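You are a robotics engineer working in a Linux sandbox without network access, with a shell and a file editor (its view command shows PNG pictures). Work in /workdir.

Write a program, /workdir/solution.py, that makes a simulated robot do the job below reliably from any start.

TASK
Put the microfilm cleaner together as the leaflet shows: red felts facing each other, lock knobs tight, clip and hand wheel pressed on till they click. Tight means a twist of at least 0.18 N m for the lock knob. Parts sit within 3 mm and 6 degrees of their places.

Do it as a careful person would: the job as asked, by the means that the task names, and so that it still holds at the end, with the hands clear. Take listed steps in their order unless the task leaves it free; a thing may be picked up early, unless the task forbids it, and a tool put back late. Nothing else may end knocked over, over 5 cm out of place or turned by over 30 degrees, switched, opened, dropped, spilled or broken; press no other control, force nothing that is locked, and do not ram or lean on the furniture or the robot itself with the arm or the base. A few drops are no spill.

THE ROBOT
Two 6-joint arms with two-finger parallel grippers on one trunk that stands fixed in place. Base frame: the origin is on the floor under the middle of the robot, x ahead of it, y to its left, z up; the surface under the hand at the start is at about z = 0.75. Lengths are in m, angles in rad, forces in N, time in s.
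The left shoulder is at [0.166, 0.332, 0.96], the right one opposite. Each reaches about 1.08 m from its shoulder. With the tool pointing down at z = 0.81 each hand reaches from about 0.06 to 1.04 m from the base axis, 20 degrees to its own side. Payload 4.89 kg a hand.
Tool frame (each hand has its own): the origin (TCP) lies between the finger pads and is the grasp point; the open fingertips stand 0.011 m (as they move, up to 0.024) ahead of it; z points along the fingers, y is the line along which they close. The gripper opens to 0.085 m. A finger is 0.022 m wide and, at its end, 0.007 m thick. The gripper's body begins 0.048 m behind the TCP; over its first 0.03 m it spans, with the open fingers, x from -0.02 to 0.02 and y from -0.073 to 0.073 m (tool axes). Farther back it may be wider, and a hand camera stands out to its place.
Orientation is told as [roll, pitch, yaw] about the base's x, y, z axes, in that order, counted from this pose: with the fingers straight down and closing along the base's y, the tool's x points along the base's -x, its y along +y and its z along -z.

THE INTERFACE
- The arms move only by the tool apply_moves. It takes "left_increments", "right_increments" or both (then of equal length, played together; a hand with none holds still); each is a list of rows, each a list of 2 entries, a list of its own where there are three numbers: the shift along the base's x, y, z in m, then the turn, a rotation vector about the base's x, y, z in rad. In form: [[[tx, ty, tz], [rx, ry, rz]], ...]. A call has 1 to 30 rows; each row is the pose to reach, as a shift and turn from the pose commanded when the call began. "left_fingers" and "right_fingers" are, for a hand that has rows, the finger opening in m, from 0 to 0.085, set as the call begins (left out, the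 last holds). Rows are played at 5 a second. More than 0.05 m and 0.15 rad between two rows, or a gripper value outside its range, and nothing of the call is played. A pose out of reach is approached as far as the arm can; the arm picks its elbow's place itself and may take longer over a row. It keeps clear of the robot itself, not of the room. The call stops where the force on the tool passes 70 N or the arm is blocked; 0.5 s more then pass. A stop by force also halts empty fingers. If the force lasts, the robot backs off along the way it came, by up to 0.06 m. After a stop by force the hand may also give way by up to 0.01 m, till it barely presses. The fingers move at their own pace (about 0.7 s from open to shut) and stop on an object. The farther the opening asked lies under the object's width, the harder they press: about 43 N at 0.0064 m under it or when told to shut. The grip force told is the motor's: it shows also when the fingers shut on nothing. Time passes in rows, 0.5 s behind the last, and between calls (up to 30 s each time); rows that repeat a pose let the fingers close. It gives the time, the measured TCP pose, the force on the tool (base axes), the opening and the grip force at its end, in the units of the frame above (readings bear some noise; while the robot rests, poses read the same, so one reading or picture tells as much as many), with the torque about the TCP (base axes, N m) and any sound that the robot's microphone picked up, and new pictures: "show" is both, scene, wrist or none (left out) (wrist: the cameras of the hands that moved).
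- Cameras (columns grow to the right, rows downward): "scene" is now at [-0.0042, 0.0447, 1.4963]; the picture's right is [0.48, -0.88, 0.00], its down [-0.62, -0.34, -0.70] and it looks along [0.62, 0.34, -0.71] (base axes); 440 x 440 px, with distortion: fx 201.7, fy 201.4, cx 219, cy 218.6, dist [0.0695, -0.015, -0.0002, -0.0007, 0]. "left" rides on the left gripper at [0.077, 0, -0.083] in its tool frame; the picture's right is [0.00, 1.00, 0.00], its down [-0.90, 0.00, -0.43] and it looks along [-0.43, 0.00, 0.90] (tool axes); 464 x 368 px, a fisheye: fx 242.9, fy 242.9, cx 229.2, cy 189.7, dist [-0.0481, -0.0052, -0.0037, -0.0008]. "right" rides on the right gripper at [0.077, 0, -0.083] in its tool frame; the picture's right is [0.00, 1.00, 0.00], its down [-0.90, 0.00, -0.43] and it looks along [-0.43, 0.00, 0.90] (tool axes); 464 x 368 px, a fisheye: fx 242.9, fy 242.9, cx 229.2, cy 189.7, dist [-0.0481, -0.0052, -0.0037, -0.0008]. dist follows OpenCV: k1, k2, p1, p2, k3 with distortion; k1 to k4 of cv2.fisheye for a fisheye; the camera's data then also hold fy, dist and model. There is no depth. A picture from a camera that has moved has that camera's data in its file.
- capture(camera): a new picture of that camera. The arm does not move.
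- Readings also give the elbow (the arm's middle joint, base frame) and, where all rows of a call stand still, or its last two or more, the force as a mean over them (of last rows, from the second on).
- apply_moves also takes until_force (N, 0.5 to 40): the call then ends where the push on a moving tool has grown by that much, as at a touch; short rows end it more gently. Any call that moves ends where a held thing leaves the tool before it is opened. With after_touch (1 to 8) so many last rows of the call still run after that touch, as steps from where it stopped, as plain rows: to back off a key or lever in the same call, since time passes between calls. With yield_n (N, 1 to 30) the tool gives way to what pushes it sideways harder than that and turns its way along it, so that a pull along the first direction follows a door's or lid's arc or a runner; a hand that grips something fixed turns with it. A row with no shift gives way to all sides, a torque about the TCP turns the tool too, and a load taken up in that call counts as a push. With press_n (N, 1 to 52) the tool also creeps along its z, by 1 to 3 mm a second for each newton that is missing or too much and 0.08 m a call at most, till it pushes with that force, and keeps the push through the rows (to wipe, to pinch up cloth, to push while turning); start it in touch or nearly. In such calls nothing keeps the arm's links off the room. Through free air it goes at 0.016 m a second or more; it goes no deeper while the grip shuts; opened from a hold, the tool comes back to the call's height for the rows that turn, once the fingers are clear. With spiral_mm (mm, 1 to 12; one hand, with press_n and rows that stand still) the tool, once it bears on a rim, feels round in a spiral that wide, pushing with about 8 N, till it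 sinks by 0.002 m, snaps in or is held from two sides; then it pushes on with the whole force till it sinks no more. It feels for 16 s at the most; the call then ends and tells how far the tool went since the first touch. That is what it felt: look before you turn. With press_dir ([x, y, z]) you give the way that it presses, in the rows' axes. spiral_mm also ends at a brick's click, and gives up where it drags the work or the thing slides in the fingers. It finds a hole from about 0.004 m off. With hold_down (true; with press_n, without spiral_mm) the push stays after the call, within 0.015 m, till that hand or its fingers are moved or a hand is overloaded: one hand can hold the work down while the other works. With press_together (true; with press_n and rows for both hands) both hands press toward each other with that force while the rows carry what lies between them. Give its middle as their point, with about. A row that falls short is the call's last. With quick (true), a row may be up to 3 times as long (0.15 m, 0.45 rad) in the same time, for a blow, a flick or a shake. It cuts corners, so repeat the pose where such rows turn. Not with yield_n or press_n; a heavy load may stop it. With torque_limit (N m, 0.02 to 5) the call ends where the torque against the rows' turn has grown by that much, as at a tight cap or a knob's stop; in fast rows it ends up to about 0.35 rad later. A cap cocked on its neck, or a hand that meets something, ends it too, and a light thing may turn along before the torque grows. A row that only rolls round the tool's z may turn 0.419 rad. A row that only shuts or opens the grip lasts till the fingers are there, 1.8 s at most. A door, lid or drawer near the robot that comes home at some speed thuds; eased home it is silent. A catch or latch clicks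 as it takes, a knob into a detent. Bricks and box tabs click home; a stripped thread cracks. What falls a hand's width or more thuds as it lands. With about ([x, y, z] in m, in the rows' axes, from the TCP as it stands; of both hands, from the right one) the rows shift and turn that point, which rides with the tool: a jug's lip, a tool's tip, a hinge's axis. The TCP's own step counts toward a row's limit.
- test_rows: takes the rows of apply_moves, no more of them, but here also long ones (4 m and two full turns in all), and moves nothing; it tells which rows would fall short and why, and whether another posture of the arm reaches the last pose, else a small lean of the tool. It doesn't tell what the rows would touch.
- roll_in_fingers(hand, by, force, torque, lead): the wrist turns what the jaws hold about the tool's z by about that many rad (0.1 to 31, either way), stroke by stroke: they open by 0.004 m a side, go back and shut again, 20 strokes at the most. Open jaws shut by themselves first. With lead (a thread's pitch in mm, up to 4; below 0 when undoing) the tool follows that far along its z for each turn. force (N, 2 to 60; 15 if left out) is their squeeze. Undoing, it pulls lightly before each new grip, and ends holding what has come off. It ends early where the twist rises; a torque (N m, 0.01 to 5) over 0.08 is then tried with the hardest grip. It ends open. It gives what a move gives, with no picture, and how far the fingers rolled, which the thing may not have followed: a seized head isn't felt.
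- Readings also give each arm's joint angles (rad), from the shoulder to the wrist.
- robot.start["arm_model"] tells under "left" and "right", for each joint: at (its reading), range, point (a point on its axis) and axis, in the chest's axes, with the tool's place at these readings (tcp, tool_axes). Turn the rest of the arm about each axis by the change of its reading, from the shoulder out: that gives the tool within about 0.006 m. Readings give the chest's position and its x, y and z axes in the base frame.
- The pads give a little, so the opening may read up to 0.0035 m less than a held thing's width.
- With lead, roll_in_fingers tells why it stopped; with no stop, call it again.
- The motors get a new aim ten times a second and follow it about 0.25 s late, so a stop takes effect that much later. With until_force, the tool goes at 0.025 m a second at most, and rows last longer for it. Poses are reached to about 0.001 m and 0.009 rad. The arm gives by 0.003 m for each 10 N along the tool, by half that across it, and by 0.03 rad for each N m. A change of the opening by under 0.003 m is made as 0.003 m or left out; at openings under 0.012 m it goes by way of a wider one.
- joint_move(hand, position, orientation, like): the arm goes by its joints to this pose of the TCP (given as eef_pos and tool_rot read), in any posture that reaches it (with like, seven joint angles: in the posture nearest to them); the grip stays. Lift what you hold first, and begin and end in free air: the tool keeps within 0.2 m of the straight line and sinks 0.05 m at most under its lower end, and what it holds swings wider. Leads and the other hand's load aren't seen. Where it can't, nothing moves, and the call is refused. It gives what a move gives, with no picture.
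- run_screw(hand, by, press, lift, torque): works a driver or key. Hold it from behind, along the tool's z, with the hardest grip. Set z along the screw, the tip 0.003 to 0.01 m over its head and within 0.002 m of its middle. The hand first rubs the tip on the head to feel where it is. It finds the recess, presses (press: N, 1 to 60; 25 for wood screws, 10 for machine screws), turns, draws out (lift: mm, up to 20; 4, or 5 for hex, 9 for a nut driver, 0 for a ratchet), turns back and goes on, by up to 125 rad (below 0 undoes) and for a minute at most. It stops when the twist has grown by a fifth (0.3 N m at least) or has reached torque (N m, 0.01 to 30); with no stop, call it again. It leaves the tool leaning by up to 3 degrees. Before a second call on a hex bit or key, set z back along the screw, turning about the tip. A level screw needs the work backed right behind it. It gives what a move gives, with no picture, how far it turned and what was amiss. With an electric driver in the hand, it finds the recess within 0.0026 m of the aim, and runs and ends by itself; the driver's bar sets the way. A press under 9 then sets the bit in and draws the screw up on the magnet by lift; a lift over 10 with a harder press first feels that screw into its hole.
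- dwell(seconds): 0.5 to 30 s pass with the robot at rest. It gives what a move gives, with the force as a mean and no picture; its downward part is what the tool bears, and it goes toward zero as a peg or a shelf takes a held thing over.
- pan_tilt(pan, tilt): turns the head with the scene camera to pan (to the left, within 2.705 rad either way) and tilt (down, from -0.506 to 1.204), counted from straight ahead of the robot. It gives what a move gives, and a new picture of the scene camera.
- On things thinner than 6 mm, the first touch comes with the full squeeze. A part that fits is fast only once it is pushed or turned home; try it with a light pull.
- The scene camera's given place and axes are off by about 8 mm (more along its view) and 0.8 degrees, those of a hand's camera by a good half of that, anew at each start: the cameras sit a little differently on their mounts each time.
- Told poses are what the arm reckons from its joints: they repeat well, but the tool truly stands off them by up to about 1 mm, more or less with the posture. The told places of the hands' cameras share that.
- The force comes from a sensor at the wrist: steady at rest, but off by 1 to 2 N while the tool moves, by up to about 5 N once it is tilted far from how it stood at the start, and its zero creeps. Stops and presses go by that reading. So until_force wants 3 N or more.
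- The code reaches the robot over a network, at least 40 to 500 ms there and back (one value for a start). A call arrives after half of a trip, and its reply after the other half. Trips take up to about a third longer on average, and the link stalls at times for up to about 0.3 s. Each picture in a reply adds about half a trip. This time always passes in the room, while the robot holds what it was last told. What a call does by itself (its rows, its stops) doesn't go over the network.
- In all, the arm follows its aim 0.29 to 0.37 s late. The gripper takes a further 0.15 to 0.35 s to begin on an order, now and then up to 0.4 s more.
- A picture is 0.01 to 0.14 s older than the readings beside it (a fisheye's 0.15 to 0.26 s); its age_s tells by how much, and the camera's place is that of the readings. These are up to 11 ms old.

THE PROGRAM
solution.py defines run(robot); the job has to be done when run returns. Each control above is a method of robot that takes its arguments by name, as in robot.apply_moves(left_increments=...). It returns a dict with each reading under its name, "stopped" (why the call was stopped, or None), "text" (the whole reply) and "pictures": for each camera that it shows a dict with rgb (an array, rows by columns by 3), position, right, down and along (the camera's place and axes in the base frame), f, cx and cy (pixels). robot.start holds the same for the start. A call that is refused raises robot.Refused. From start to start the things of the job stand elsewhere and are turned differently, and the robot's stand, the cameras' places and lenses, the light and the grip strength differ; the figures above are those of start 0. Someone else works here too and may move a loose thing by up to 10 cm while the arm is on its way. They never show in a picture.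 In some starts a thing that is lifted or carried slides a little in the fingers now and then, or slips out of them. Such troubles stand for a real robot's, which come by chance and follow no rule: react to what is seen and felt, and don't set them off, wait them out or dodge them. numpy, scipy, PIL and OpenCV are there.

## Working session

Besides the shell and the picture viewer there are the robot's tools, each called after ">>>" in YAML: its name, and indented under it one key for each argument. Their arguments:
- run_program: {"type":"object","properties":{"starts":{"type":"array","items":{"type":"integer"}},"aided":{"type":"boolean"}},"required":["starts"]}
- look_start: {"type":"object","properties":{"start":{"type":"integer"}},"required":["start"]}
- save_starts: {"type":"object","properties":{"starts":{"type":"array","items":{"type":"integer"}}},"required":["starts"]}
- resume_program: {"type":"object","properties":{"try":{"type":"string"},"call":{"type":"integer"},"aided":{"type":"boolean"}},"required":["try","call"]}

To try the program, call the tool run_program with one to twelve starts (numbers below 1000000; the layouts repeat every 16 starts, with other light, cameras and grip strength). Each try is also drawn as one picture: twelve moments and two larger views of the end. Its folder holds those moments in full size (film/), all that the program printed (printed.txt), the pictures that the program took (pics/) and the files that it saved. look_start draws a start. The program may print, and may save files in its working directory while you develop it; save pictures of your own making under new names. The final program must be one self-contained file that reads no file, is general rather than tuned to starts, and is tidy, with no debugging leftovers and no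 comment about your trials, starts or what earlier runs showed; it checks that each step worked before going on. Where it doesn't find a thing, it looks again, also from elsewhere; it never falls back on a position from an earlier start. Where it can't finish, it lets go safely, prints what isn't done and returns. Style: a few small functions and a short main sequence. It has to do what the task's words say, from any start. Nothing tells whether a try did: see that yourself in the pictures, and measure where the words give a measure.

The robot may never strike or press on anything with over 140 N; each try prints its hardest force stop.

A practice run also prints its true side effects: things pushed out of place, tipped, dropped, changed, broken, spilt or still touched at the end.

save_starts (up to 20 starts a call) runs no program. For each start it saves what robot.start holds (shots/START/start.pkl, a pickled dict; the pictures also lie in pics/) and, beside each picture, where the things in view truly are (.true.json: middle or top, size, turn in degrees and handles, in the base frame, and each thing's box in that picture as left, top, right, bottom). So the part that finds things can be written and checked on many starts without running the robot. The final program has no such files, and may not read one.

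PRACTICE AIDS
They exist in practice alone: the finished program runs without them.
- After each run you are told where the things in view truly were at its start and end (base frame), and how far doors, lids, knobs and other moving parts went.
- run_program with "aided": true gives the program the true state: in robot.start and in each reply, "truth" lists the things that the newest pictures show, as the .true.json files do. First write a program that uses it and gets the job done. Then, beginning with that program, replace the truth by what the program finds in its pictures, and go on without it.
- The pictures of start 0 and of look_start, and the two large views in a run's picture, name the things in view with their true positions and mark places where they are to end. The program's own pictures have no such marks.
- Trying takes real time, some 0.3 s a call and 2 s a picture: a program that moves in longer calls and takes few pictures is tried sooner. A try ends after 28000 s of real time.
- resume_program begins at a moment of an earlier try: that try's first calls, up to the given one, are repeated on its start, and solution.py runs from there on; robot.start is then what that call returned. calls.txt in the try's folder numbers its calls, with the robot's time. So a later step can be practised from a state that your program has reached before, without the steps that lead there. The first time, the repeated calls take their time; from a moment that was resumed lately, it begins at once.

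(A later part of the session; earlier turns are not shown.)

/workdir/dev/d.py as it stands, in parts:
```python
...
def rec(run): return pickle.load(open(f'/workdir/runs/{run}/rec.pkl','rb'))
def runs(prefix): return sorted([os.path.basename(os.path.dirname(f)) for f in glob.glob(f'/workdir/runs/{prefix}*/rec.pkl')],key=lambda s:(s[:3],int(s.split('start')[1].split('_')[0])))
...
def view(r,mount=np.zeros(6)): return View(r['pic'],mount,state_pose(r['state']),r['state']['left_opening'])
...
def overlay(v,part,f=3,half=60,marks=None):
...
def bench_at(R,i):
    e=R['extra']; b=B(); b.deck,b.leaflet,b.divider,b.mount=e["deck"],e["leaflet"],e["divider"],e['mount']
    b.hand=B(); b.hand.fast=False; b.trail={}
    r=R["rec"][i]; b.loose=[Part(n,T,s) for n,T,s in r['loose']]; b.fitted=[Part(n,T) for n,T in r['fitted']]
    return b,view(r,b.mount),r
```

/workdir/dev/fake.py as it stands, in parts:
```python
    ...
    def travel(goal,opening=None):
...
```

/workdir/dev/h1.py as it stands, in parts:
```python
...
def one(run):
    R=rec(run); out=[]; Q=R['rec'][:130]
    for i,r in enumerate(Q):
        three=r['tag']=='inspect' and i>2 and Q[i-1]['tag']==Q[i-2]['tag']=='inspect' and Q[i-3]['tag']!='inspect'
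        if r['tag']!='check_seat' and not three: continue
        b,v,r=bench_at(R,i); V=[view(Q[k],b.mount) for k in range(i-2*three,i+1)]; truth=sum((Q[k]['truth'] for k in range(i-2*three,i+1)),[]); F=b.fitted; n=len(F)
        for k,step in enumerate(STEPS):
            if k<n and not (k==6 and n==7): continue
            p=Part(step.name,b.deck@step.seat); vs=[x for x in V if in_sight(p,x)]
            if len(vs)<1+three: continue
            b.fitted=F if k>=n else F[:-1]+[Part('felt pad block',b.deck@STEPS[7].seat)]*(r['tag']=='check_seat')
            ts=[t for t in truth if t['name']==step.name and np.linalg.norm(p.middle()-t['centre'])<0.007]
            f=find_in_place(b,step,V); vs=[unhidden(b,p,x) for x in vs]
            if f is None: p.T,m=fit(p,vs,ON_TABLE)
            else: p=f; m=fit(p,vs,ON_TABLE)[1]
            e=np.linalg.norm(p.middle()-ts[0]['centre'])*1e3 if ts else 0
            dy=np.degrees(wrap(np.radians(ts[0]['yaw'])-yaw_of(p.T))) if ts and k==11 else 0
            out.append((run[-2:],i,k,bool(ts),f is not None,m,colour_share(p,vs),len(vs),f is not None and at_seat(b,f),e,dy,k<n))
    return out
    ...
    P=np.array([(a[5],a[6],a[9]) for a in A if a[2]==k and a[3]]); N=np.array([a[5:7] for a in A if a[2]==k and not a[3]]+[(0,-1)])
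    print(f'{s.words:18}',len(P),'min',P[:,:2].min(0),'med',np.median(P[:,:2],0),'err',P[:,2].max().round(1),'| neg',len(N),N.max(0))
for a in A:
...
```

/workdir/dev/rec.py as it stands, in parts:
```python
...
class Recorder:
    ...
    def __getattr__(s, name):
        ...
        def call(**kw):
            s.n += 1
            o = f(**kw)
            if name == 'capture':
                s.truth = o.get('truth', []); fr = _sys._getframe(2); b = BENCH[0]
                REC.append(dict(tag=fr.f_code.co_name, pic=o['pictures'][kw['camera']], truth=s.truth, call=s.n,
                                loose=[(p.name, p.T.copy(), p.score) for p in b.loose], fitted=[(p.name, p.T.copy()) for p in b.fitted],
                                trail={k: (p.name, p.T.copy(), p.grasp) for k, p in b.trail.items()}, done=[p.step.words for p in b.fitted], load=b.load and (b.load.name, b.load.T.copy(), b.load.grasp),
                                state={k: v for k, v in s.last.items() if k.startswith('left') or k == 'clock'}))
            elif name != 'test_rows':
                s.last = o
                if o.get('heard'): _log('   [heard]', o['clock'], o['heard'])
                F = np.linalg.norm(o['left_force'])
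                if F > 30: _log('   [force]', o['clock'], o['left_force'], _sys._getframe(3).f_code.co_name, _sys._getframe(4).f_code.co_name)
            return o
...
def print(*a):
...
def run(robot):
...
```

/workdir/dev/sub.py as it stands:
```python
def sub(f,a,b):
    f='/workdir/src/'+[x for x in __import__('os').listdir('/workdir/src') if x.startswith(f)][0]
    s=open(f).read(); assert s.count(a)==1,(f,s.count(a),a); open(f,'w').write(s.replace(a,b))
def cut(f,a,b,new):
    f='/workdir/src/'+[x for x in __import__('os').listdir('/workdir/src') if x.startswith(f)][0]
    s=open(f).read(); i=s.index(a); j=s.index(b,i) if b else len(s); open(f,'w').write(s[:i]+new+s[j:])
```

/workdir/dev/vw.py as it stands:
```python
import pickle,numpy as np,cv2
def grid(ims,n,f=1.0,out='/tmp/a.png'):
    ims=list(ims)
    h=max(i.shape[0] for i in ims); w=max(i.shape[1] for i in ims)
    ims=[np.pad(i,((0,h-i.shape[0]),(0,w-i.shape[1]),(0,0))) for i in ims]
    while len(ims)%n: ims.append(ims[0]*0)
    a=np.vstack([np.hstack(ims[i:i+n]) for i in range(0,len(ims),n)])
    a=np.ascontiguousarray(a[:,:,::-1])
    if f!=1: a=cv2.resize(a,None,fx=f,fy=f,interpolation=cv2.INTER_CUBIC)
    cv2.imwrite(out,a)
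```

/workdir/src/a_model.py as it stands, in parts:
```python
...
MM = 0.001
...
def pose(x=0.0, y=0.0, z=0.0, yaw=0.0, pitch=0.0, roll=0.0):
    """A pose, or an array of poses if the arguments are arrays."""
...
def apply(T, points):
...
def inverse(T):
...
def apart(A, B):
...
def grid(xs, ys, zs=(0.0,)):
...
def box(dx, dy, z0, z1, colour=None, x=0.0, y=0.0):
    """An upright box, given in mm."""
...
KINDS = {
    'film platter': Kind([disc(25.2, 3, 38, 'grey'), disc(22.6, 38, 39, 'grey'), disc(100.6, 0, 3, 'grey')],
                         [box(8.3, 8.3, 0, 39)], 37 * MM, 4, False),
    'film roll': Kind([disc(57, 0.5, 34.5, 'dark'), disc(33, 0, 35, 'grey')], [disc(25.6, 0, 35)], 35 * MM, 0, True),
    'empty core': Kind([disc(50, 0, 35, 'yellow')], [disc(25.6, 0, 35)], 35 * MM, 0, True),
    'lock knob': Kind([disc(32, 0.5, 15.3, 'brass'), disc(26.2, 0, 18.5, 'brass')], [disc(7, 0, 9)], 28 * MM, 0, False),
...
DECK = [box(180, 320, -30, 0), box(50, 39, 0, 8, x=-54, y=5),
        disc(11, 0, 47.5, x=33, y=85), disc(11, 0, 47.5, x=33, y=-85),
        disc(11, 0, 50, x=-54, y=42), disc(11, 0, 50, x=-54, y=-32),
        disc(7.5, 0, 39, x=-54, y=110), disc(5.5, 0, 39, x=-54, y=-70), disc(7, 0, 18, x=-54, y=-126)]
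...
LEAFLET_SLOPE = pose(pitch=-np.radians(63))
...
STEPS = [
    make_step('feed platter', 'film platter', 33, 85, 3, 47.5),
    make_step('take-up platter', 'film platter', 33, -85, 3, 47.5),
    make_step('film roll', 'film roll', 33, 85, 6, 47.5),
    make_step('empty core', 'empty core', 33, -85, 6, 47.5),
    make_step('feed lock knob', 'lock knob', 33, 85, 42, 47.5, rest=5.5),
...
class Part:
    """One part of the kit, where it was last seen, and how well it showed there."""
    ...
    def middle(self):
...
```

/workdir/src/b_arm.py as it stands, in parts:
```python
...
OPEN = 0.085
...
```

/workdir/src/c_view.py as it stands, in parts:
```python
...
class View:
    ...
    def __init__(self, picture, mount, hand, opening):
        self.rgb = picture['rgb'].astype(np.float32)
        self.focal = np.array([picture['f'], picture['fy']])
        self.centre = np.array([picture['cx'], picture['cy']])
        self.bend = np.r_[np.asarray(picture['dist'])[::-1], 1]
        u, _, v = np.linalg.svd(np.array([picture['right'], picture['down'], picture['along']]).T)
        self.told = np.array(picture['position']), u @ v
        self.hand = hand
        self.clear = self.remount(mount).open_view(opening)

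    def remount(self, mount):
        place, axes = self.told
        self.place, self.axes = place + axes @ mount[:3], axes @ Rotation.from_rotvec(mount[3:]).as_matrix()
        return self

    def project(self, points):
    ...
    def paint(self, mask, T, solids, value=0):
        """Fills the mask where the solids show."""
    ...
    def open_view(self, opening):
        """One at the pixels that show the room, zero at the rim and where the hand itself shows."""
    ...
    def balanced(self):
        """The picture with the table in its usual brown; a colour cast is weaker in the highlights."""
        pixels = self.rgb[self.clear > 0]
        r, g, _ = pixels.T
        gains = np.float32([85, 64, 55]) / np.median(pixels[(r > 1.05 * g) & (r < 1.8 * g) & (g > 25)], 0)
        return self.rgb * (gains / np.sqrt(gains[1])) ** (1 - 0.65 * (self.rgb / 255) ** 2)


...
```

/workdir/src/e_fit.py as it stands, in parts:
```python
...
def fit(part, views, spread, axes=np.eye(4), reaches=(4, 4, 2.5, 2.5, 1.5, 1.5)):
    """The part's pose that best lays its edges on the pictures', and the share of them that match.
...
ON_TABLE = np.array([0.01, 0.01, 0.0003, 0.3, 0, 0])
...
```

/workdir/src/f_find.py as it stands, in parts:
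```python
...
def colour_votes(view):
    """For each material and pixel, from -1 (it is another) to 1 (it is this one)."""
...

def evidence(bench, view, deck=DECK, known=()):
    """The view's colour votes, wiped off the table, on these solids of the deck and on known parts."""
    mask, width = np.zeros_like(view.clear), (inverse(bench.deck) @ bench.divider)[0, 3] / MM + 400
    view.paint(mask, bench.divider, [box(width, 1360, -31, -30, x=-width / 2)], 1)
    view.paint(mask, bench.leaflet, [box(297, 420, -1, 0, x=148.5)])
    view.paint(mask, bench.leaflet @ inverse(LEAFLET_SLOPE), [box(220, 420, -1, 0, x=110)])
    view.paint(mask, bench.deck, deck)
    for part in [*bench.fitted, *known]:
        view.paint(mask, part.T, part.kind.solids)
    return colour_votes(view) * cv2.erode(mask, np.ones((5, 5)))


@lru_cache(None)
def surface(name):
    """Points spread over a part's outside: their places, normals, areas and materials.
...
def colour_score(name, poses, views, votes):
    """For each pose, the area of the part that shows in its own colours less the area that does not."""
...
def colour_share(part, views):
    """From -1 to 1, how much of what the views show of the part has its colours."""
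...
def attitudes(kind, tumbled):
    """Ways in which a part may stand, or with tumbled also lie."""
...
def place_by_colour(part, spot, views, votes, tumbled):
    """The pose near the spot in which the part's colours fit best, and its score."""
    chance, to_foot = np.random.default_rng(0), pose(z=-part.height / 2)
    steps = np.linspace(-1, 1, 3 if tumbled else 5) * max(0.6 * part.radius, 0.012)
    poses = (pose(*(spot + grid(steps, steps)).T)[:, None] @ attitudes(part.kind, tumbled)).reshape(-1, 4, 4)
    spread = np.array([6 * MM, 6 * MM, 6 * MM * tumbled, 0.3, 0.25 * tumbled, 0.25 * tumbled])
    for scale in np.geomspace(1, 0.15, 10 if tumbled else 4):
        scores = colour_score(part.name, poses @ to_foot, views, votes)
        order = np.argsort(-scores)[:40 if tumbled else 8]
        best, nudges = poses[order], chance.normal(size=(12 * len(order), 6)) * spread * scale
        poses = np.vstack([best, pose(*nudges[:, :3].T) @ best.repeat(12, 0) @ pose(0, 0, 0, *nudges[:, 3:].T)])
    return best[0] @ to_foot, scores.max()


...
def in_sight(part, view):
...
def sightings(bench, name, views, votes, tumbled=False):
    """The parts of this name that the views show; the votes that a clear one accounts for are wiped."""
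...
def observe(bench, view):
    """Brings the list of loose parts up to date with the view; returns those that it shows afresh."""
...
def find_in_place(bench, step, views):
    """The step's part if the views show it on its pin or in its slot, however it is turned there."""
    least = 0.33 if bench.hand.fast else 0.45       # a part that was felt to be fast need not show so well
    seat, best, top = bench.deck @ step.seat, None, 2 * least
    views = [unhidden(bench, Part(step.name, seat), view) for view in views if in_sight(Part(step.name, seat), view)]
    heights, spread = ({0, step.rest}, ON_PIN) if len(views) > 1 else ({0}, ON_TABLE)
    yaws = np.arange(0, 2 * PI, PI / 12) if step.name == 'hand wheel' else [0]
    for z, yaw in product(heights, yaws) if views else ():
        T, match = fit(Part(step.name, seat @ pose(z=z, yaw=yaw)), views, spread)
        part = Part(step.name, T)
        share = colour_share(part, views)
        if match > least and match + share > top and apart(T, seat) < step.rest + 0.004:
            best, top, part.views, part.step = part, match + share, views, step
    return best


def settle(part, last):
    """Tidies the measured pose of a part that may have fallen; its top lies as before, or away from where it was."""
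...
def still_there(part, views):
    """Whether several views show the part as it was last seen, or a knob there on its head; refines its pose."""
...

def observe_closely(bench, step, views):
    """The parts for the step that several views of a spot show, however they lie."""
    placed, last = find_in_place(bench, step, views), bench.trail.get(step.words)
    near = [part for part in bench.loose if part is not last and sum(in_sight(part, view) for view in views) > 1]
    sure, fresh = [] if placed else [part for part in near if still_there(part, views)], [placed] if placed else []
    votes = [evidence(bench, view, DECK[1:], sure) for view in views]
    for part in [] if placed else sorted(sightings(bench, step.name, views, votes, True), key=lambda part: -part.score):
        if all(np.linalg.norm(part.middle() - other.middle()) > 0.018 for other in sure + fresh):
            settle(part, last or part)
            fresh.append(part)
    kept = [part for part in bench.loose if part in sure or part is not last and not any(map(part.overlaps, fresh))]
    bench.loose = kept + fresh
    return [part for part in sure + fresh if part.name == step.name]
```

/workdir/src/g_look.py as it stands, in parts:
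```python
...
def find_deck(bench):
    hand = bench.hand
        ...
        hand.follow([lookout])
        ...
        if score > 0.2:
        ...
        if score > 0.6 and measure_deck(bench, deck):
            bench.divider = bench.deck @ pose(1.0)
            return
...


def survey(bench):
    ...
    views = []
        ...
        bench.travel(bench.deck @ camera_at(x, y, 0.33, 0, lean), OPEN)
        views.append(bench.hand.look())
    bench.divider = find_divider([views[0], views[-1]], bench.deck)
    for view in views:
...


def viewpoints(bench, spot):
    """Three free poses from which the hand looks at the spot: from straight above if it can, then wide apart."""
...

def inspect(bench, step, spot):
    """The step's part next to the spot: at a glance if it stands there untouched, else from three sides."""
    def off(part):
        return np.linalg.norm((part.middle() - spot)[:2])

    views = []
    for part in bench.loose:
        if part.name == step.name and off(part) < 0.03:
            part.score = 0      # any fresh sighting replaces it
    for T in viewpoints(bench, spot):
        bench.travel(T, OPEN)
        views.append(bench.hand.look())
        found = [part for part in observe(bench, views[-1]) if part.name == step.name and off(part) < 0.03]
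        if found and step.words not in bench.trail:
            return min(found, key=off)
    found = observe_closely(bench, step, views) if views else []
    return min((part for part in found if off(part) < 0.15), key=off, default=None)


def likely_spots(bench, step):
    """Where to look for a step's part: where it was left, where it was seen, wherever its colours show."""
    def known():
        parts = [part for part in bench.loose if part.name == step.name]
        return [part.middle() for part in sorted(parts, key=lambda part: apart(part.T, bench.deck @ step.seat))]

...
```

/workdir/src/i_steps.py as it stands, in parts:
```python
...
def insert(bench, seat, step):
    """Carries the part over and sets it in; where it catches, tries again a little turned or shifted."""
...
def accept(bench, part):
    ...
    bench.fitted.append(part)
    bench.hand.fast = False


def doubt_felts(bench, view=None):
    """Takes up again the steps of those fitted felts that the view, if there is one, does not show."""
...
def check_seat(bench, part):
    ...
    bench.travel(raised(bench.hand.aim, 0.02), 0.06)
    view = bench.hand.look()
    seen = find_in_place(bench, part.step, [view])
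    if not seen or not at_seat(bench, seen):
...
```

View /tmp/a.png

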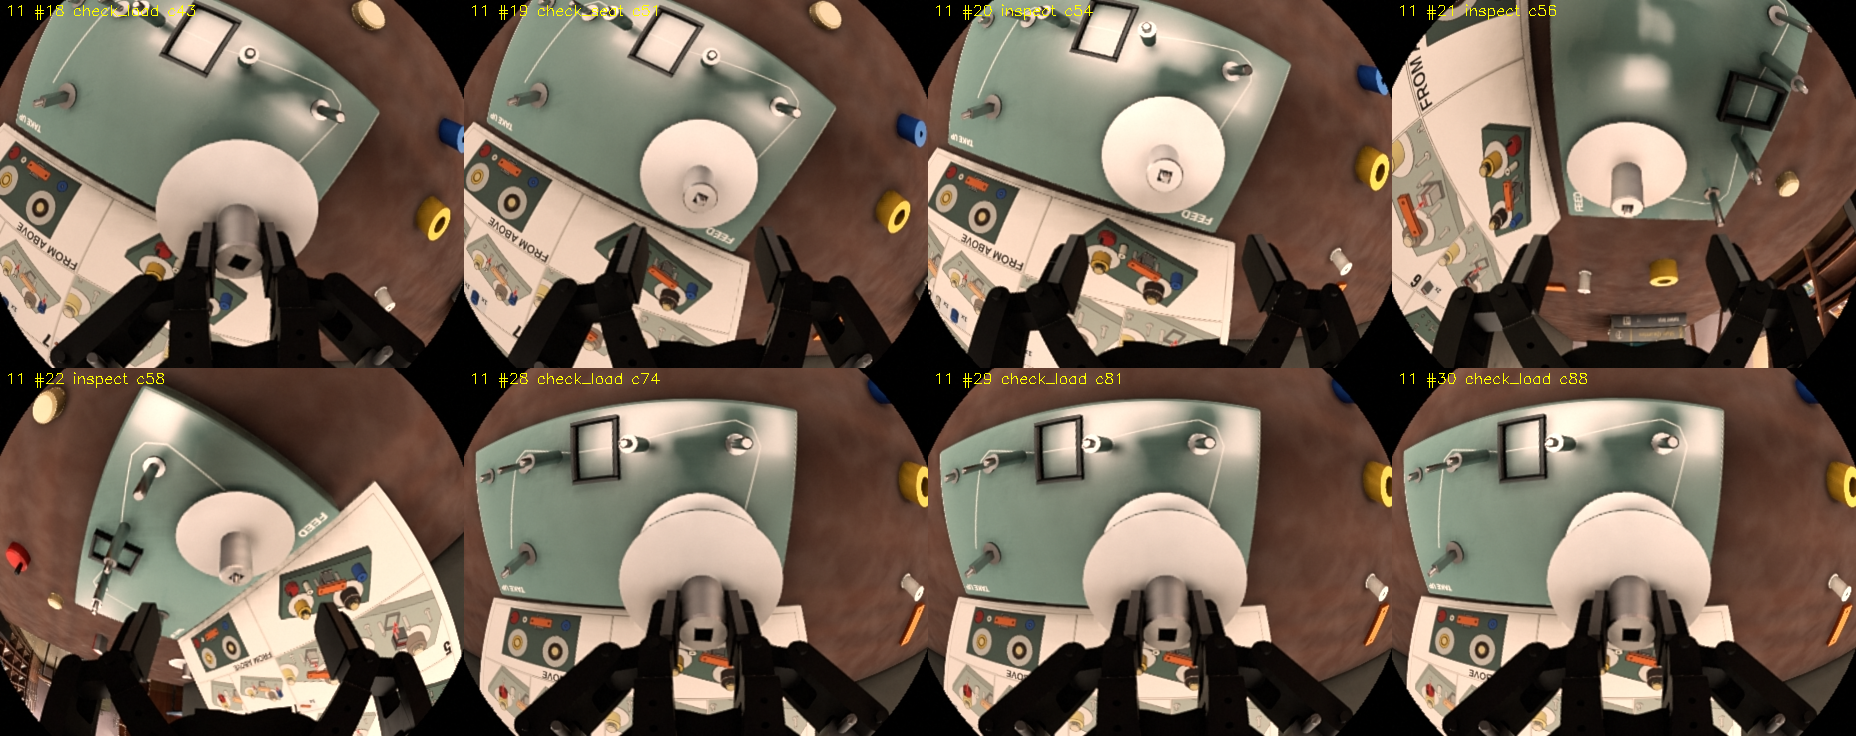

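```bash
cd /workdir; cat > /tmp/q.py <<'E'
import sys; sys.path.insert(0,'/workdir/dev')
from d import *
R=rec('021_start111'); ims=[]
R['extra']['deck']=pose(0.61,0.4,0.78)
print(R['extra']['mount'])
PAL=np.array([(110,70,50),(0,160,160),(255,255,255),(0,0,0),(255,255,0),(200,170,90),(255,128,0),(255,0,0),(0,0,255)],np.uint8)
for i in (19,20,21,22):
    b,v,r=bench_at(R,i); p=Part('film platter',b.deck@STEPS[0].seat)
    p.T,m=fit(p,[v],ON_TABLE); print(i,m,colour_share(p,[v]),(p.T-b.deck@STEPS[0].seat)[:3,3]*1e3); o=overlay(v,p,3,75)
    c=v.project(apply(p.T,[0.035,0,0.003])).astype(int); print(v.rgb[c[1],c[0]],v.balanced[c[1],c[0]])
    v.rgb=PAL[colour_votes(v).argmax(0)].astype(np.float32); ims.append(np.vstack([o,overlay(v,p,3,75)]))
cv2.imwrite('/tmp/a.png',np.hstack(ims)[...,::-1])
last=None
for i,r in enumerate(R['rec']):
    d=[(t['centre'][:2],t['yaw']) for t in r['truth'] if t['name']=='cleaner deck']
    if d and d!=last: print(i,r['call'],r['tag'],d); last=d
E
python3 /tmp/q.py; sed -n 60,85p runs/021_start111/log.txt | cut -c1-170
```

```text
[-0. -0. -0. -0. -0. -0.]
19 0.6836734693877551 -0.9126806971465163 [ 0.17  0.57 -0.09]
[203. 177. 158.] [178.44 138.04 124.08]
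20 0.7333333333333333 -0.4309778831896385 [ 0.36  0.23 -0.15]
[212. 184. 164.] [183.58 141.03 125.15]
21 0.8219895287958116 -0.7178136313475378 [ 0.01  1.46 -0.14]
[242. 208. 188.] [223.52 176.13 159.57]
22 0.6822916666666666 0.9999291083405681 [ 0.61 -0.38 -0.19]
[226. 198. 178.] [204.36 185.72 174.33]
0 3 find_deck [([0.61, 0.4], -90.0)]
84 338 check_load [([0.63, 0.375], -97.0)]
    load [0.84, 0.81, 0.29, 0.26] #68   | true [-0.8  0.5  0.1] tilt 0/0 dyaw -0.2
    lower False [-2.  -1.9 39.1] call 260
    load [0.86, 0.86, 0.22, 0.23] #69   | true [-0.8  0.   0.3] tilt 0/0 dyaw -0.2
    lower False [-1.4 -1.7 38.8] call 267
    load [0.85, 0.84, 0.24, 0.25] #70   | true [-1.   0.1  0.6] tilt 0/0 dyaw -0.0
    lower False [ 2.3  1.2 39. ] call 274
!! feed platter: the part does not go in call 275 t 602.8 [36. 86. 94.]
    in place feed platter 3 None #73
feed platter t 633.1 call 288 #73 spot [-250.  360.  -10.] -> [-249.  360.  -10.] views 3 | true [ 0.   0.1 -0.9] tilt 0/0 dyaw -0.3 loose 11
    measure 0.8  | true [ 0.  -0.5 -0.8] tilt 0/0 dyaw 0.0
    measure 0.79  | true [ 0.  -0.6 -0.8] tilt 0/0 dyaw 0.1
    load [0.75, 0.76, 0.76, 0.25] #76   | true [-0.7 -0.3 -2. ] tilt 0/0 dyaw 3.8
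    lower False [ 2.1  1.7 40.5] call 301
    load [0.81, 0.81, 0.78, 0.24] #77   | true [-1.  -0.3 -0.8] tilt 0/0 dyaw 3.9
    lower False [ 1.8 -2.4 40.5] call 308
    load [0.78, 0.78, 0.77, 0.24] #78   | true [-0.8 -0.3 -1.2] tilt 0/0 dyaw 3.7
    lower False [-0.6 -2.2 40.5] call 315
!! feed platter: the part does not go in call 316 t 694.4 [33. 83. 95.]
    in place feed platter 3 None #81
feed platter t 725.9 call 329 #81 spot [-250.  360.  -10.] -> [-250.  360.  -10.] views 3 | true [-0.2 -0.5 -0.6] tilt 0/0 dyaw 0.2 loose 11
    measure 0.78  | true [-0.5 -0.1 -0.7] tilt 0/0 dyaw 0.1
    measure 0.78  | true [-0.5 -0.1 -0.7] tilt 0/0 dyaw 0.1
    check_load failed, match [0.34, 0.27, 0.38, 0.41] # 84  | true [  0.2   0.2 -12.4] tilt 8/1 dyaw 16.5
!! feed platter: the part has shifted in the fingers call 338 t 745.1 [31. 91. 98.]
    in place feed platter 3 None #87
feed platter t 773.0 call 351 #87 spot [-250.  360.  -10.] -> [-284.  361.  -10.] views 3 | true [-0.  -0.2 -0.8] tilt 0/0 dyaw -0.5 loose 11
```

View /tmp/a.png

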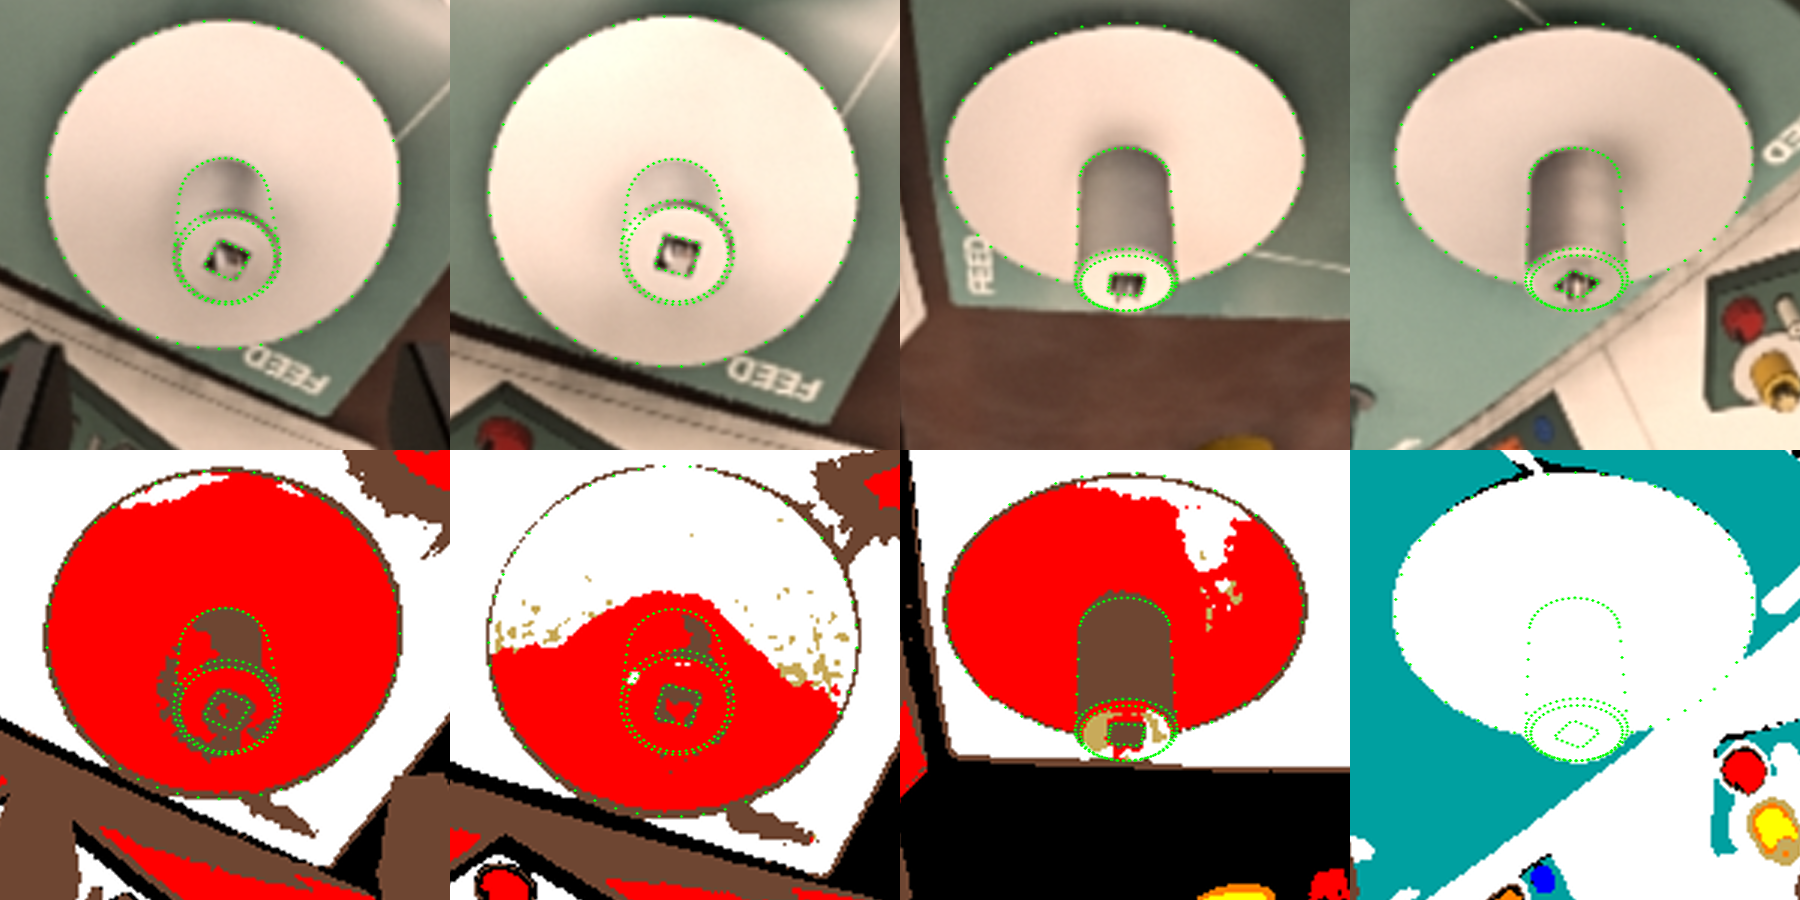

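```bash
cd /workdir; cat > dev/w1.py <<'E'
from d import *
from multiprocessing import Pool
def table_px(b,v):
    P=apply(b.deck,grid(np.arange(-0.28,0.3,0.01),np.arange(-0.6,0.6,0.01),[-0.03]))
    m=v.clear.copy(); v.paint(m,b.leaflet,[box(297,420,-1,0,x=148.5)]); v.paint(m,b.leaflet@inverse(LEAFLET_SLOPE),[box(220,420,-1,0,x=110)]); v.paint(m,b.deck,DECK)
    t=np.zeros_like(m); v.paint(t,b.deck,[box(560,1200,-31,-30)],1); return v.rgb[(m*t)>0]
def one(run):
    R=rec(run); A=[]
    for i in range(16,min(100,len(R['rec'])),2):
        b,v,r=bench_at(R,i); px=table_px(b,v)
        if len(px)<3000: continue
        pixels=v.rgb[v.clear>0]; r_,g,_=pixels.T; br=(r_>1.05*g)&(r_<1.8*g)&(g>25)
        A.append([np.median(px,0),np.median(pixels[br],0),np.median(pixels[br&(g<120)],0)])
    A=np.array(A); L=np.log(A); rg=L[...,0]-L[...,1]; gb=L[...,1]-L[...,2]
    return f"{run[-3:]} table {np.median(A[:,0],0)} g {A[:,0,1].min():.0f}-{A[:,0,1].max():.0f} rg {rg[:,0].min():.2f}-{rg[:,0].max():.2f} gb {gb[:,0].min():.2f}-{gb[:,0].max():.2f} | err now {np.abs(rg[:,1]-rg[:,0]).max():.2f} {np.abs(L[:,1,1]-L[:,0,1]).max():.2f} dark {np.abs(rg[:,2]-rg[:,0]).max():.2f} {np.abs(L[:,2,1]-L[:,0,1]).max():.2f}"
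for s in Pool(2).imap(one,[r for p in sys.argv[1:] for r in runs(p) if rec(r)['extra']['deck'] is not None]): print(s)
E
python3 dev/w1.py 020 021 015
```

```text
t68 table [72. 55. 49.] g 30-72 rg 0.24-0.36 gb 0.09-0.15 | err now 0.07 0.25 dark 0.07 0.25
t72 table [80.5 62.5 57. ] g 42-75 rg 0.24-0.29 gb 0.09-0.18 | err now 0.03 0.09 dark 0.03 0.09
t76 table [75.5 46.5 35. ] g 29-59 rg 0.41-0.56 gb 0.26-0.39 | err now 0.31 1.04 dark 0.23 0.27
t77 table [76. 57. 49.] g 32-67 rg 0.27-0.34 gb 0.12-0.18 | err now 0.05 0.13 dark 0.05 0.06
t69 table [80. 63. 57.] g 40-80 rg 0.20-0.34 gb 0.08-0.15 | err now 0.09 0.15 dark 0.09 0.14
t70 table [70.  52.  41.5] g 27-61 rg 0.27-0.42 gb 0.21-0.35 | err now 0.11 0.42 dark 0.11 0.42
t78 table [80. 61. 52.] g 43-71 rg 0.26-0.40 gb 0.14-0.20 | err now 0.09 0.24 dark 0.09 0.23
t79 table [76.5 58.  50. ] g 45-66 rg 0.26-0.32 gb 0.13-0.19 | err now 0.03 0.11 dark 0.03 0.09
102 table [62. 52. 47.] g 27-64 rg 0.16-0.29 gb 0.08-0.20 | err now 0.10 0.47 dark 0.10 0.47
111 table [94.5 63.  50. ] g 44-75 rg 0.37-0.45 gb 0.22-0.29 | err now 0.25 0.77 dark 0.18 0.16
117 table [100.   77.5  64.5] g 49-100 rg 0.23-0.36 gb 0.16-0.23 | err now 0.09 0.19 dark 0.09 0.19
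119 table [113.  83.  66.] g 49-100 rg 0.29-0.42 gb 0.22-0.32 | err now 0.12 0.62 dark 0.14 0.40
120 table [77. 62. 60.] g 45-73 rg 0.19-0.27 gb 0.01-0.07 | err now 0.06 0.10 dark 0.06 0.10
121 table [77.5 54.  41. ] g 39-64 rg 0.33-0.41 gb 0.26-0.32 | err now 0.06 0.23 dark 0.03 0.06
148 table [64. 52. 46.] g 35-62 rg 0.18-0.26 gb 0.09-0.17 | err now 0.06 0.12 dark 0.06 0.10
t68 table [74. 57. 51.] g 31-72 rg 0.24-0.35 gb 0.10-0.16 | err now 0.06 0.23 dark 0.06 0.23
t69 table [80. 63. 57.] g 40-78 rg 0.20-0.31 gb 0.08-0.19 | err now 0.08 0.15 dark 0.08 0.12
t70 table [72.5 54.  42.5] g 28-66 rg 0.27-0.43 gb 0.21-0.35 | err now 0.11 0.41 dark 0.11 0.41
t71 table [64. 48. 40.] g 26-64 rg 0.26-0.41 gb 0.13-0.26 | err now 0.06 0.25 dark 0.06 0.25
t72 table [77. 59. 54.] g 29-74 rg 0.24-0.37 gb 0.08-0.19 | err now 0.10 0.52 dark 0.09 0.50
t73 table [80.  58.  46.5] g 42-74 rg 0.30-0.44 gb 0.19-0.27 | err now 0.08 0.11 dark 0.08 0.09
t74 table [76. 54. 42.] g 39-68 rg 0.33-0.41 gb 0.23-0.31 | err now 0.12 0.21 dark 0.11 0.12
t75 table [74. 54. 44.] g 40-64 rg 0.27-0.38 gb 0.18-0.25 | err now 0.04 0.12 dark 0.04 0.12
t77 table [56.  42.  36.5] g 22-67 rg 0.26-0.41 gb 0.12-0.22 | err now 0.08 0.44 dark 0.08 0.44
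t78 table [81.5 62.  53.5] g 38-75 rg 0.25-0.31 gb 0.13-0.19 | err now 0.03 0.39 dark 0.03 0.39
t79 table [76.5 57.5 49.5] g 37-73 rg 0.26-0.34 gb 0.13-0.18 | err now 0.05 0.22 dark 0.05 0.21
```

```bash
cd /workdir; cat > /tmp/q.py <<'E'
import sys,resource; sys.path.insert(0,'/workdir/dev')
from d import *
R=rec('020_start72'); b,v,r=bench_at(R,123); V=[view(R['rec'][i],b.mount) for i in (121,122,123)]
b.loose=[]; print(resource.getrusage(0).ru_maxrss/1e3, len(surface('hand wheel')[0]),len(attitudes(KINDS['hand wheel'],True)))
t=time.time(); o=observe_closely(b,STEPS[11],V); print(o,time.time()-t,resource.getrusage(0).ru_maxrss/1e3)
for k in KINDS: print(k,len(surface(k)[0])*len(attitudes(KINDS[k],True))*9)
E
python3 /tmp/q.py; free -m; grep -h END runs/02[01]*/log.txt; grep -B3 -A6 "no clear way" runs/021_start117/log.txt | cut -c1-170
```

```text
174.708 292 592
[<Part object at 0x7f45d7665d30>] 6.249378442764282 475.02
film platter 372960
film roll 73872
empty core 62928
lock knob 80586
felt pad block 590976
pad clip 207936
dust roller 51984
guide roller 57456
hand wheel 1555776
               total        used        free      shared  buff/cache   available
Mem:            3984         378        2337          13        1500        3605
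Swap:              0           0           0
END clock 661.8 cpu 33.1
END clock 1015.7 cpu 73.7
END clock 725.9 cpu 35.9
END clock 689.1 cpu 37.2
END clock 670.8 cpu 27.9
END clock 1081.8 cpu 88.5
END clock 789.5 cpu 29.6
END clock 913.5 cpu 42.7
END clock 917.4 cpu 37.3
END clock 586.1 cpu 27.6
END clock 881.8 cpu 34.0
END clock 746.8 cpu 33.5
END clock 738.2 cpu 40.9
END clock 716.5 cpu 33.5
END clock 622.5 cpu 24.2
    lower True [0.1 0.3 0.1] call 79
    in place film roll 1 (True, (0.05), 0.91, ' | true [ 0.4 -0.4 -0.3] tilt 0/0') #29
empty core t 183.8 call 85 #30 spot [260. 294. -13.] -> [260. 293. -13.] views 1 | true [-0.4  0.2 -0.5] tilt 0/0 loose 9
!! empty core: there is no clear way for the hand call 85 t 183.8 [227. 298. 229.]
    in place empty core 3 None #33
empty core t 200.1 call 92 #33 spot [260. 293. -13.] -> [260. 293. -13.] views 3 | true [-0.3  0.5 -0.1] tilt 0/0 loose 9
    measure 0.97  | true [-0.1  0.  -0.5] tilt 0/0
    measure 0.96  | true [-0.1 -0.1 -0.6] tilt 0/0
    load [0.95, 0.98, 0.99, 0.09] #36   | true [ 0.6 -0.1 -0.1] tilt 0/0
    lower True [-0.4  0.2  0.2] call 104
```

```bash
cd /workdir/dev; python3 - <<'E'
from sub import *
cut('c','        self.clear = self.remount','    def remount','''        self.clear = self.table = self.remount(mount).open_view(opening)

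''')
sub('c','''        pixels = self.rgb[self.clear > 0]
        r, g, _ = pixels.T
        gains = np.float32([85, 64, 55]) / np.median(pixels[(r > 1.05 * g) & (r < 1.8 * g) & (g > 25)], 0)
''','''        r, g, _ = self.rgb.transpose(2, 0, 1)
        brown = (r > 1.05 * g) & (r < 1.9 * g) & (g > 15) & (g < 130)
        pixels = self.rgb[brown & ((self.table if self.table[brown].sum() > 2000 else self.clear) > 0)]
        gains = np.float32([85, 64, 55]) / np.median(pixels, 0) if len(pixels) else np.ones(3, np.float32)
''')
cut('f','def evidence','@lru_cache(None)\ndef surface','''def table_top(bench, view, deck=DECK):
    """One at the pixels that show the table and what stands on it, but for the leaflet and these solids of the deck."""
    mask, width = np.zeros_like(view.clear), (inverse(bench.deck) @ bench.divider)[0, 3] / MM + 400
    view.paint(mask, bench.divider, [box(width, 1360, -31, -30, x=-width / 2)], 1)
    view.paint(mask, bench.leaflet, [box(297, 420, -1, 0, x=148.5)])
    view.paint(mask, bench.leaflet @ inverse(LEAFLET_SLOPE), [box(220, 420, -1, 0, x=110)])
    view.paint(mask, bench.deck, deck)
    return mask


def look(bench):
    view = bench.hand.look()
    view.table = view.clear * table_top(bench, view)
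    return view


def evidence(bench, view, deck=DECK, known=()):
    """The view's colour votes, wiped off the table, on these solids of the deck and on known parts."""
    mask = table_top(bench, view, deck)
    for part in [*bench.fitted, *known]:
        view.paint(mask, part.T, part.kind.solids)
    return colour_votes(view) * cv2.erode(mask, np.ones((5, 5)))


''')
sub('f',"        scores = colour_score(part.name, poses @ to_foot, views, votes)\n",
"        scores = np.concatenate([colour_score(part.name, poses[i:i + 200] @ to_foot, views, votes)\n                                 for i in range(0, len(poses), 200)])\n")
sub('g',"        views.append(bench.hand.look())\n    bench.divider","        views.append(look(bench))\n    bench.divider")
sub('g',"        views.append(bench.hand.look())\n        found","        views.append(look(bench))\n        found")
sub('i',"    view = bench.hand.look()\n    seen","    view = look(bench)\n    seen")
sub('g',"bench.divider = bench.deck @ pose(1.0)","bench.divider = bench.deck @ pose(0.45)")
sub('i',"    bench.hand.fast = False\n\n\ndef doubt","    bench.hand.fast, part.views = False, []\n\n\ndef doubt")
cut('f','def observe_closely',None,'''def observe_closely(bench, step, views):
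    """The loose parts for the step that several views of a spot show, however they lie."""
    last = bench.trail.get(step.words)
    near = [part for part in bench.loose if part is not last and sum(in_sight(part, view) for view in views) > 1]
    sure, fresh = [part for part in near if still_there(part, views)], []
    votes = [evidence(bench, view, DECK[1:], sure) for view in views]
    for part in sorted(sightings(bench, step.name, views, votes, True), key=lambda part: -part.score):
        if all(np.linalg.norm(part.middle() - other.middle()) > 0.018 for other in sure + fresh):
            settle(part, last or part)
            fresh.append(part)
    kept = [part for part in bench.loose if part in sure or part is not last and not any(map(part.overlaps, fresh))]
    bench.loose = kept + fresh
    return [part for part in sure + fresh if part.name == step.name]
''')
cut('g','def inspect','def likely_spots','''def inspect(bench, step, spot):
    """The step's part next to the spot: at a glance if it stands there untouched, else from three sides."""
    def off(part, spot=spot):
        return np.linalg.norm((part.middle() - spot)[:2])

    views = []
    for part in bench.loose:
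        if part.name == step.name and off(part) < 0.03:
            part.score = 0      # any fresh sighting replaces it
    for T in viewpoints(bench, spot):
        bench.travel(T, OPEN)
        views.append(look(bench))
        found = [part for part in observe(bench, views[-1]) if part.name == step.name and off(part) < 0.03]
        if found and step.words not in bench.trail:
            return min(found, key=off)
    placed = find_in_place(bench, step, views)
    if placed:
        bench.loose = [part for part in bench.loose if off(part, placed.middle()) > 0.04] + [placed]
        return placed
    found = observe_closely(bench, step, views) if views else []
    return min((part for part in found if off(part) < 0.15), key=off, default=None)


''')
s=open('d.py').read()
s=s.replace("    return b,view(r,b.mount),r","    v=view(r,b.mount); v.table=v.clear*table_top(b,v); return b,v,r")
s=s.replace("b.fitted=[Part(n,T) for n,T in r['fitted']]","b.fitted=[Part(n,T) for n,T in r['fitted']]")
open('d.py','w').write(s)
s=open('h1.py').read()
s=s.replace("V=[view(Q[k],b.mount) for","V=[bench_at(R,k)[1] for").replace("if r['tag']!='check_seat' and not three","if r['tag']!='check_seat' and not three or run.endswith('111') and i>80")
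open('h1.py','w').write(s)
s=open('rec.py').read()
s=s.replace("fr = _sys._getframe(2); b","fr = _sys._getframe(2); fr = fr.f_back if fr.f_code.co_name == 'look' else fr; b")
open('rec.py','w').write(s)
E
cd ..; python3 /tmp/q.py | head -2; time python3 dev/h1.py 020 021
```

```text
176.488 292 592
[<Part object at 0x7fef31f5b590>] 5.05321478843689 277.636
feed platter       14 min [0.58 0.99] med [0.68 1.  ] err 2.3 | neg 4 [0.23 0.38]
take-up platter    14 min [0.64 0.98] med [0.77 1.  ] err 2.4 | neg 13 [ 0.19 -0.84]
film roll          14 min [0.87 0.05] med [0.92 0.18] err 2.2 | neg 32 [0.32 0.06]
empty core         14 min [0.58 0.57] med [0.84 0.73] err 1.9 | neg 44 [ 0.4 -1. ]
feed lock knob     15 min [0.43 0.8 ] med [0.65 0.99] err 2.1 | neg 56 [ 0.47 -0.99]
take-up lock knob  14 min [0.46 0.21] med [0.65 0.81] err 2.2 | neg 62 [ 0.45 -0.65]
far felt           29 min [0.4  0.48] med [0.8  0.89] err 2.5 | neg 90 [0.63 0.19]
near felt          15 min [0.7  0.58] med [0.81 0.72] err 1.9 | neg 105 [ 0.58 -0.15]
pad clip           14 min [0.62 0.99] med [0.84 1.  ] err 2.0 | neg 85 [ 0.48 -1.  ]
dust roller        14 min [0.77 0.99] med [0.88 1.  ] err 2.2 | neg 99 [ 0.35 -0.91]
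guide roller       14 min [0.64 0.95] med [0.68 1.  ] err 2.3 | neg 125 [0.37 1.  ]
hand wheel         14 min [0.66 0.78] med [0.78 0.8 ] err 1.8 | neg 102 [ 0.29 -0.78]
['72', 97, 6, True, True, 0.51, 0.71, 1, np.False_, 1.3, 0, True]
['76', 39, 4, True, False, 0.43, 0.8, 1, False, 1.15, 0, False]
['17', 47, 5, True, False, 0.55, 0.21, 1, False, 0.87, 0, False]
['20', 64, 6, True, False, 0.4, 0.71, 1, False, 2.51, 0, True]
real	2m37.049s
user	4m45.752s
sys	0m8.368s
```

```bash
cd /workdir/dev; python3 - <<'E'
from sub import *
sub('f',"least = 0.33 if bench.hand.fast else 0.45       #","least = 0.33 if bench.hand.fast else 0.48       #")
sub('f',"None, 2 * least","None, 3 * least")
sub('f',"""        share = colour_share(part, views)
        if match > least and match + share > top and apart(T, seat) < step.rest + 0.004:
            best, top, part.views, part.step = part, match + share, views, step
""","""        score = 2 * match + colour_share(part, views)
        if match > least and score > top and apart(T, seat) < step.rest + 0.004:
            best, top, part.views, part.step = part, score, views, step
""")
s=open('h1.py').read()
s=s.replace("'| neg',len(N),N.max(0))","'| neg',len(N),N.max(0),'| 2m+s',(P[:,:2]@[2,1]).min().round(2),(N@[2,1]).max().round(2),N[(N@[2,1]).argmax()])")
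open('h1.py','w').write(s)
E
cd ..; time python3 dev/h1.py 020 021 015
```

```text
feed platter       25 min [0.58 0.99] med [0.7 1. ] err 2.3 | neg 4 [0.23 0.38] | 2m+s 2.15 0.84 [0.23 0.38]
take-up platter    25 min [0.64 0.98] med [0.77 1.  ] err 2.4 | neg 20 [ 0.3  -0.84] | 2m+s 2.29 -0.27 [ 0.29 -0.85]
film roll          25 min [0.84 0.05] med [0.92 0.29] err 2.2 | neg 52 [0.32 0.06] | 2m+s 1.88 0.62 [0.28 0.06]
empty core         25 min [0.58 0.57] med [0.84 0.69] err 1.9 | neg 76 [ 0.42 -1.  ] | 2m+s 1.79 -0.17 [ 0.42 -1.  ]
feed lock knob     26 min [0.43 0.8 ] med [0.65 0.99] err 2.1 | neg 96 [0.53 0.92] | 2m+s 1.67 1.98 [0.53 0.92]
take-up lock knob  24 min [0.46 0.21] med [0.67 0.81] err 2.2 | neg 106 [ 0.45 -0.56] | 2m+s 1.32 0.13 [ 0.45 -0.76]
far felt           58 min [ 0.4  -0.03] med [0.73 0.83] err 2.8 | neg 167 [0.59 0.22] | 2m+s 1.36 1.37 [0.59 0.19]
near felt          33 min [0.67 0.45] med [0.77 0.62] err 1.9 | neg 192 [ 0.61 -0.15] | 2m+s 1.79 0.94 [ 0.61 -0.29]
pad clip           22 min [0.62 0.99] med [0.83 1.  ] err 2.0 | neg 156 [ 0.48 -0.99] | 2m+s 2.25 -0.05 [ 0.48 -1.  ]
dust roller        22 min [0.75 0.99] med [0.87 1.  ] err 2.2 | neg 186 [ 0.4  -0.91] | 2m+s 2.5 -0.19 [ 0.4 -1. ]
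guide roller       21 min [0.63 0.95] med [0.68 1.  ] err 2.3 | neg 219 [0.38 1.  ] | 2m+s 2.25 1.42 [0.22 0.99]
hand wheel         38 min [0.64 0.77] med [0.76 0.8 ] err 1.8 | neg 183 [ 0.29 -0.78] | 2m+s 2.08 -0.22 [ 0.29 -0.79]
['72', 97, 6, True, True, 0.51, 0.71, 1, np.False_, 1.3, 0, True]
['76', 39, 4, True, False, 0.43, 0.8, 1, False, 1.15, 0, False]
['76', 47, 5, True, False, 0.46, 0.87, 1, False, 1.17, 0, False]
['69', 24, 6, False, True, 0.59, 0.19, 1, np.True_, 0, 0, False]
['17', 47, 5, True, False, 0.55, 0.21, 1, False, 0.87, 0, False]
['20', 64, 6, True, False, 0.4, 0.71, 1, False, 2.51, 0, True]
['68', 89, 11, True, True, 0.78, 0.81, 1, np.False_, 1.03, -1.04, False]
['69', 114, 11, True, True, 0.78, 0.79, 1, np.False_, 1.07, -1.11, False]
['70', 91, 11, True, True, 0.64, 0.8, 1, np.False_, 1.17, 1.97, False]
['70', 94, 11, True, True, 0.77, 0.83, 3, np.False_, 1.2, -0.65, False]
['70', 95, 11, True, True, 0.72, 0.81, 1, np.False_, 1.4, -0.47, False]
['70', 98, 11, True, True, 0.77, 0.8, 3, np.False_, 1.39, -0.46, False]
['70', 99, 11, True, True, 0.72, 0.82, 1, np.False_, 1.31, 0.43, False]
['70', 102, 11, True, True, 0.72, 0.79, 3, np.False_, 1.49, -0.63, False]
['70', 103, 11, True, True, 0.78, 0.82, 1, np.False_, 1.37, -0.28, False]
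['70', 106, 11, True, True, 0.75, 0.8, 3, np.False_, 1.48, -0.6, False]
['70', 107, 11, True, True, 0.71, 0.84, 1, np.False_, 1.03, -0.6, False]
['70', 110, 11, True, True, 0.75, 0.81, 3, np.False_, 1.28, -1.09, False]
['70', 111, 11, True, True, 0.68, 0.8, 1, np.False_, 1.15, 0.01, False]
['70', 114, 11, True, True, 0.73, 0.8, 3, np.False_, 1.4, -0.8, False]
['70', 115, 11, True, True, 0.75, 0.82, 1, np.False_, 1.24, -0.62, False]
['70', 118, 11, True, True, 0.75, 0.82, 3, np.False_, 1.31, -0.66, False]
['70', 119, 11, True, True, 0.78, 0.83, 1, np.False_, 1.11, -0.29, False]
['70', 122, 11, True, True, 0.76, 0.81, 3, np.False_, 1.29, -0.38, False]
['70', 127, 11, True, True, 0.75, 0.81, 3, np.False_, 1.0, -1.13, False]
['70', 128, 11, True, True, 0.83, 0.81, 1, np.False_, 0.82, -0.51, False]
['73', 68, 6, True, False, 0.48, 0.76, 1, False, 1.22, 0, True]
['75', 60, 6, True, False, 0.47, 0.7, 1, False, 2.41, 0, True]
['79', 99, 6, True, False, 0.64, 0.1, 3, False, 0.77, 0, False]
['79', 100, 6, True, False, 0.69, -0.03, 1, False, 0.41, 0, False]
real	4m42.630s
user	8m46.422s
sys	0m15.493s
```

```bash
cd /workdir; cat > /tmp/q.py <<'E'
import sys; sys.path.insert(0,'/workdir/dev')
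from d import *
ims=[]
PAL=np.array([(110,70,50),(0,160,160),(255,255,255),(0,0,0),(255,255,0),(200,170,90),(255,128,0),(255,0,0),(0,0,255)],np.uint8)
for run,i in (('021_start69',24),('015_start69',24),('015_start79',99),('015_start79',100),('021_start120',64),('021_start120',59)):
    R=rec(run); b,v,r=bench_at(R,i); p=Part('felt pad block',b.deck@STEPS[6].seat)
    p.T,m=fit(p,[v],ON_TABLE); print(run,i,r['tag'],round(m,2),round(colour_share(p,[v]),2),[(np.round(apply(inverse(b.deck),t['centre'])*1e3),t['yaw'],t['tilt']) for t in r['truth'] if 'felt' in t['name']]); o=overlay(v,p,3,50)
    v.rgb=PAL[colour_votes(v).argmax(0)].astype(np.float32); ims.append(np.vstack([o,overlay(v,p,3,50)]))
cv2.imwrite('/tmp/a.png',np.hstack(ims)[...,::-1])
E
python3 /tmp/q.py
```

```text
021_start69 24 check_seat 0.63 0.19 [(array([  97., -375.,  -10.]), -17.0, 0), (array([ 210., -364.,  -10.]), 85.0, 0)]
015_start69 24 inspect 0.0 0.0 [(array([  97., -375.,   -9.]), -17.0, 0), (array([ 210., -364.,   -9.]), 85.0, 0)]
015_start79 99 inspect 0.67 -0.09 [(array([-43.,   5.,  20.]), 90.0, 0), (array([-64.,   5.,  20.]), -90.0, 0)]
015_start79 100 check_seat 0.69 -0.03 [(array([-43.,   5.,  20.]), 90.0, 0), (array([-64.,   5.,  20.]), -90.0, 0)]
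021_start120 64 check_seat 0.42 -0.17 [(array([-42.,   5.,  18.]), 91.0, 0), (array([-63.,   6.,  18.]), -89.0, 0)]
021_start120 59 check_seat 0.96 0.89 [(array([-43.,   5.,  18.]), 90.0, 0), (array([  -2., -259.,  -12.]), 127.0, 0)]
```

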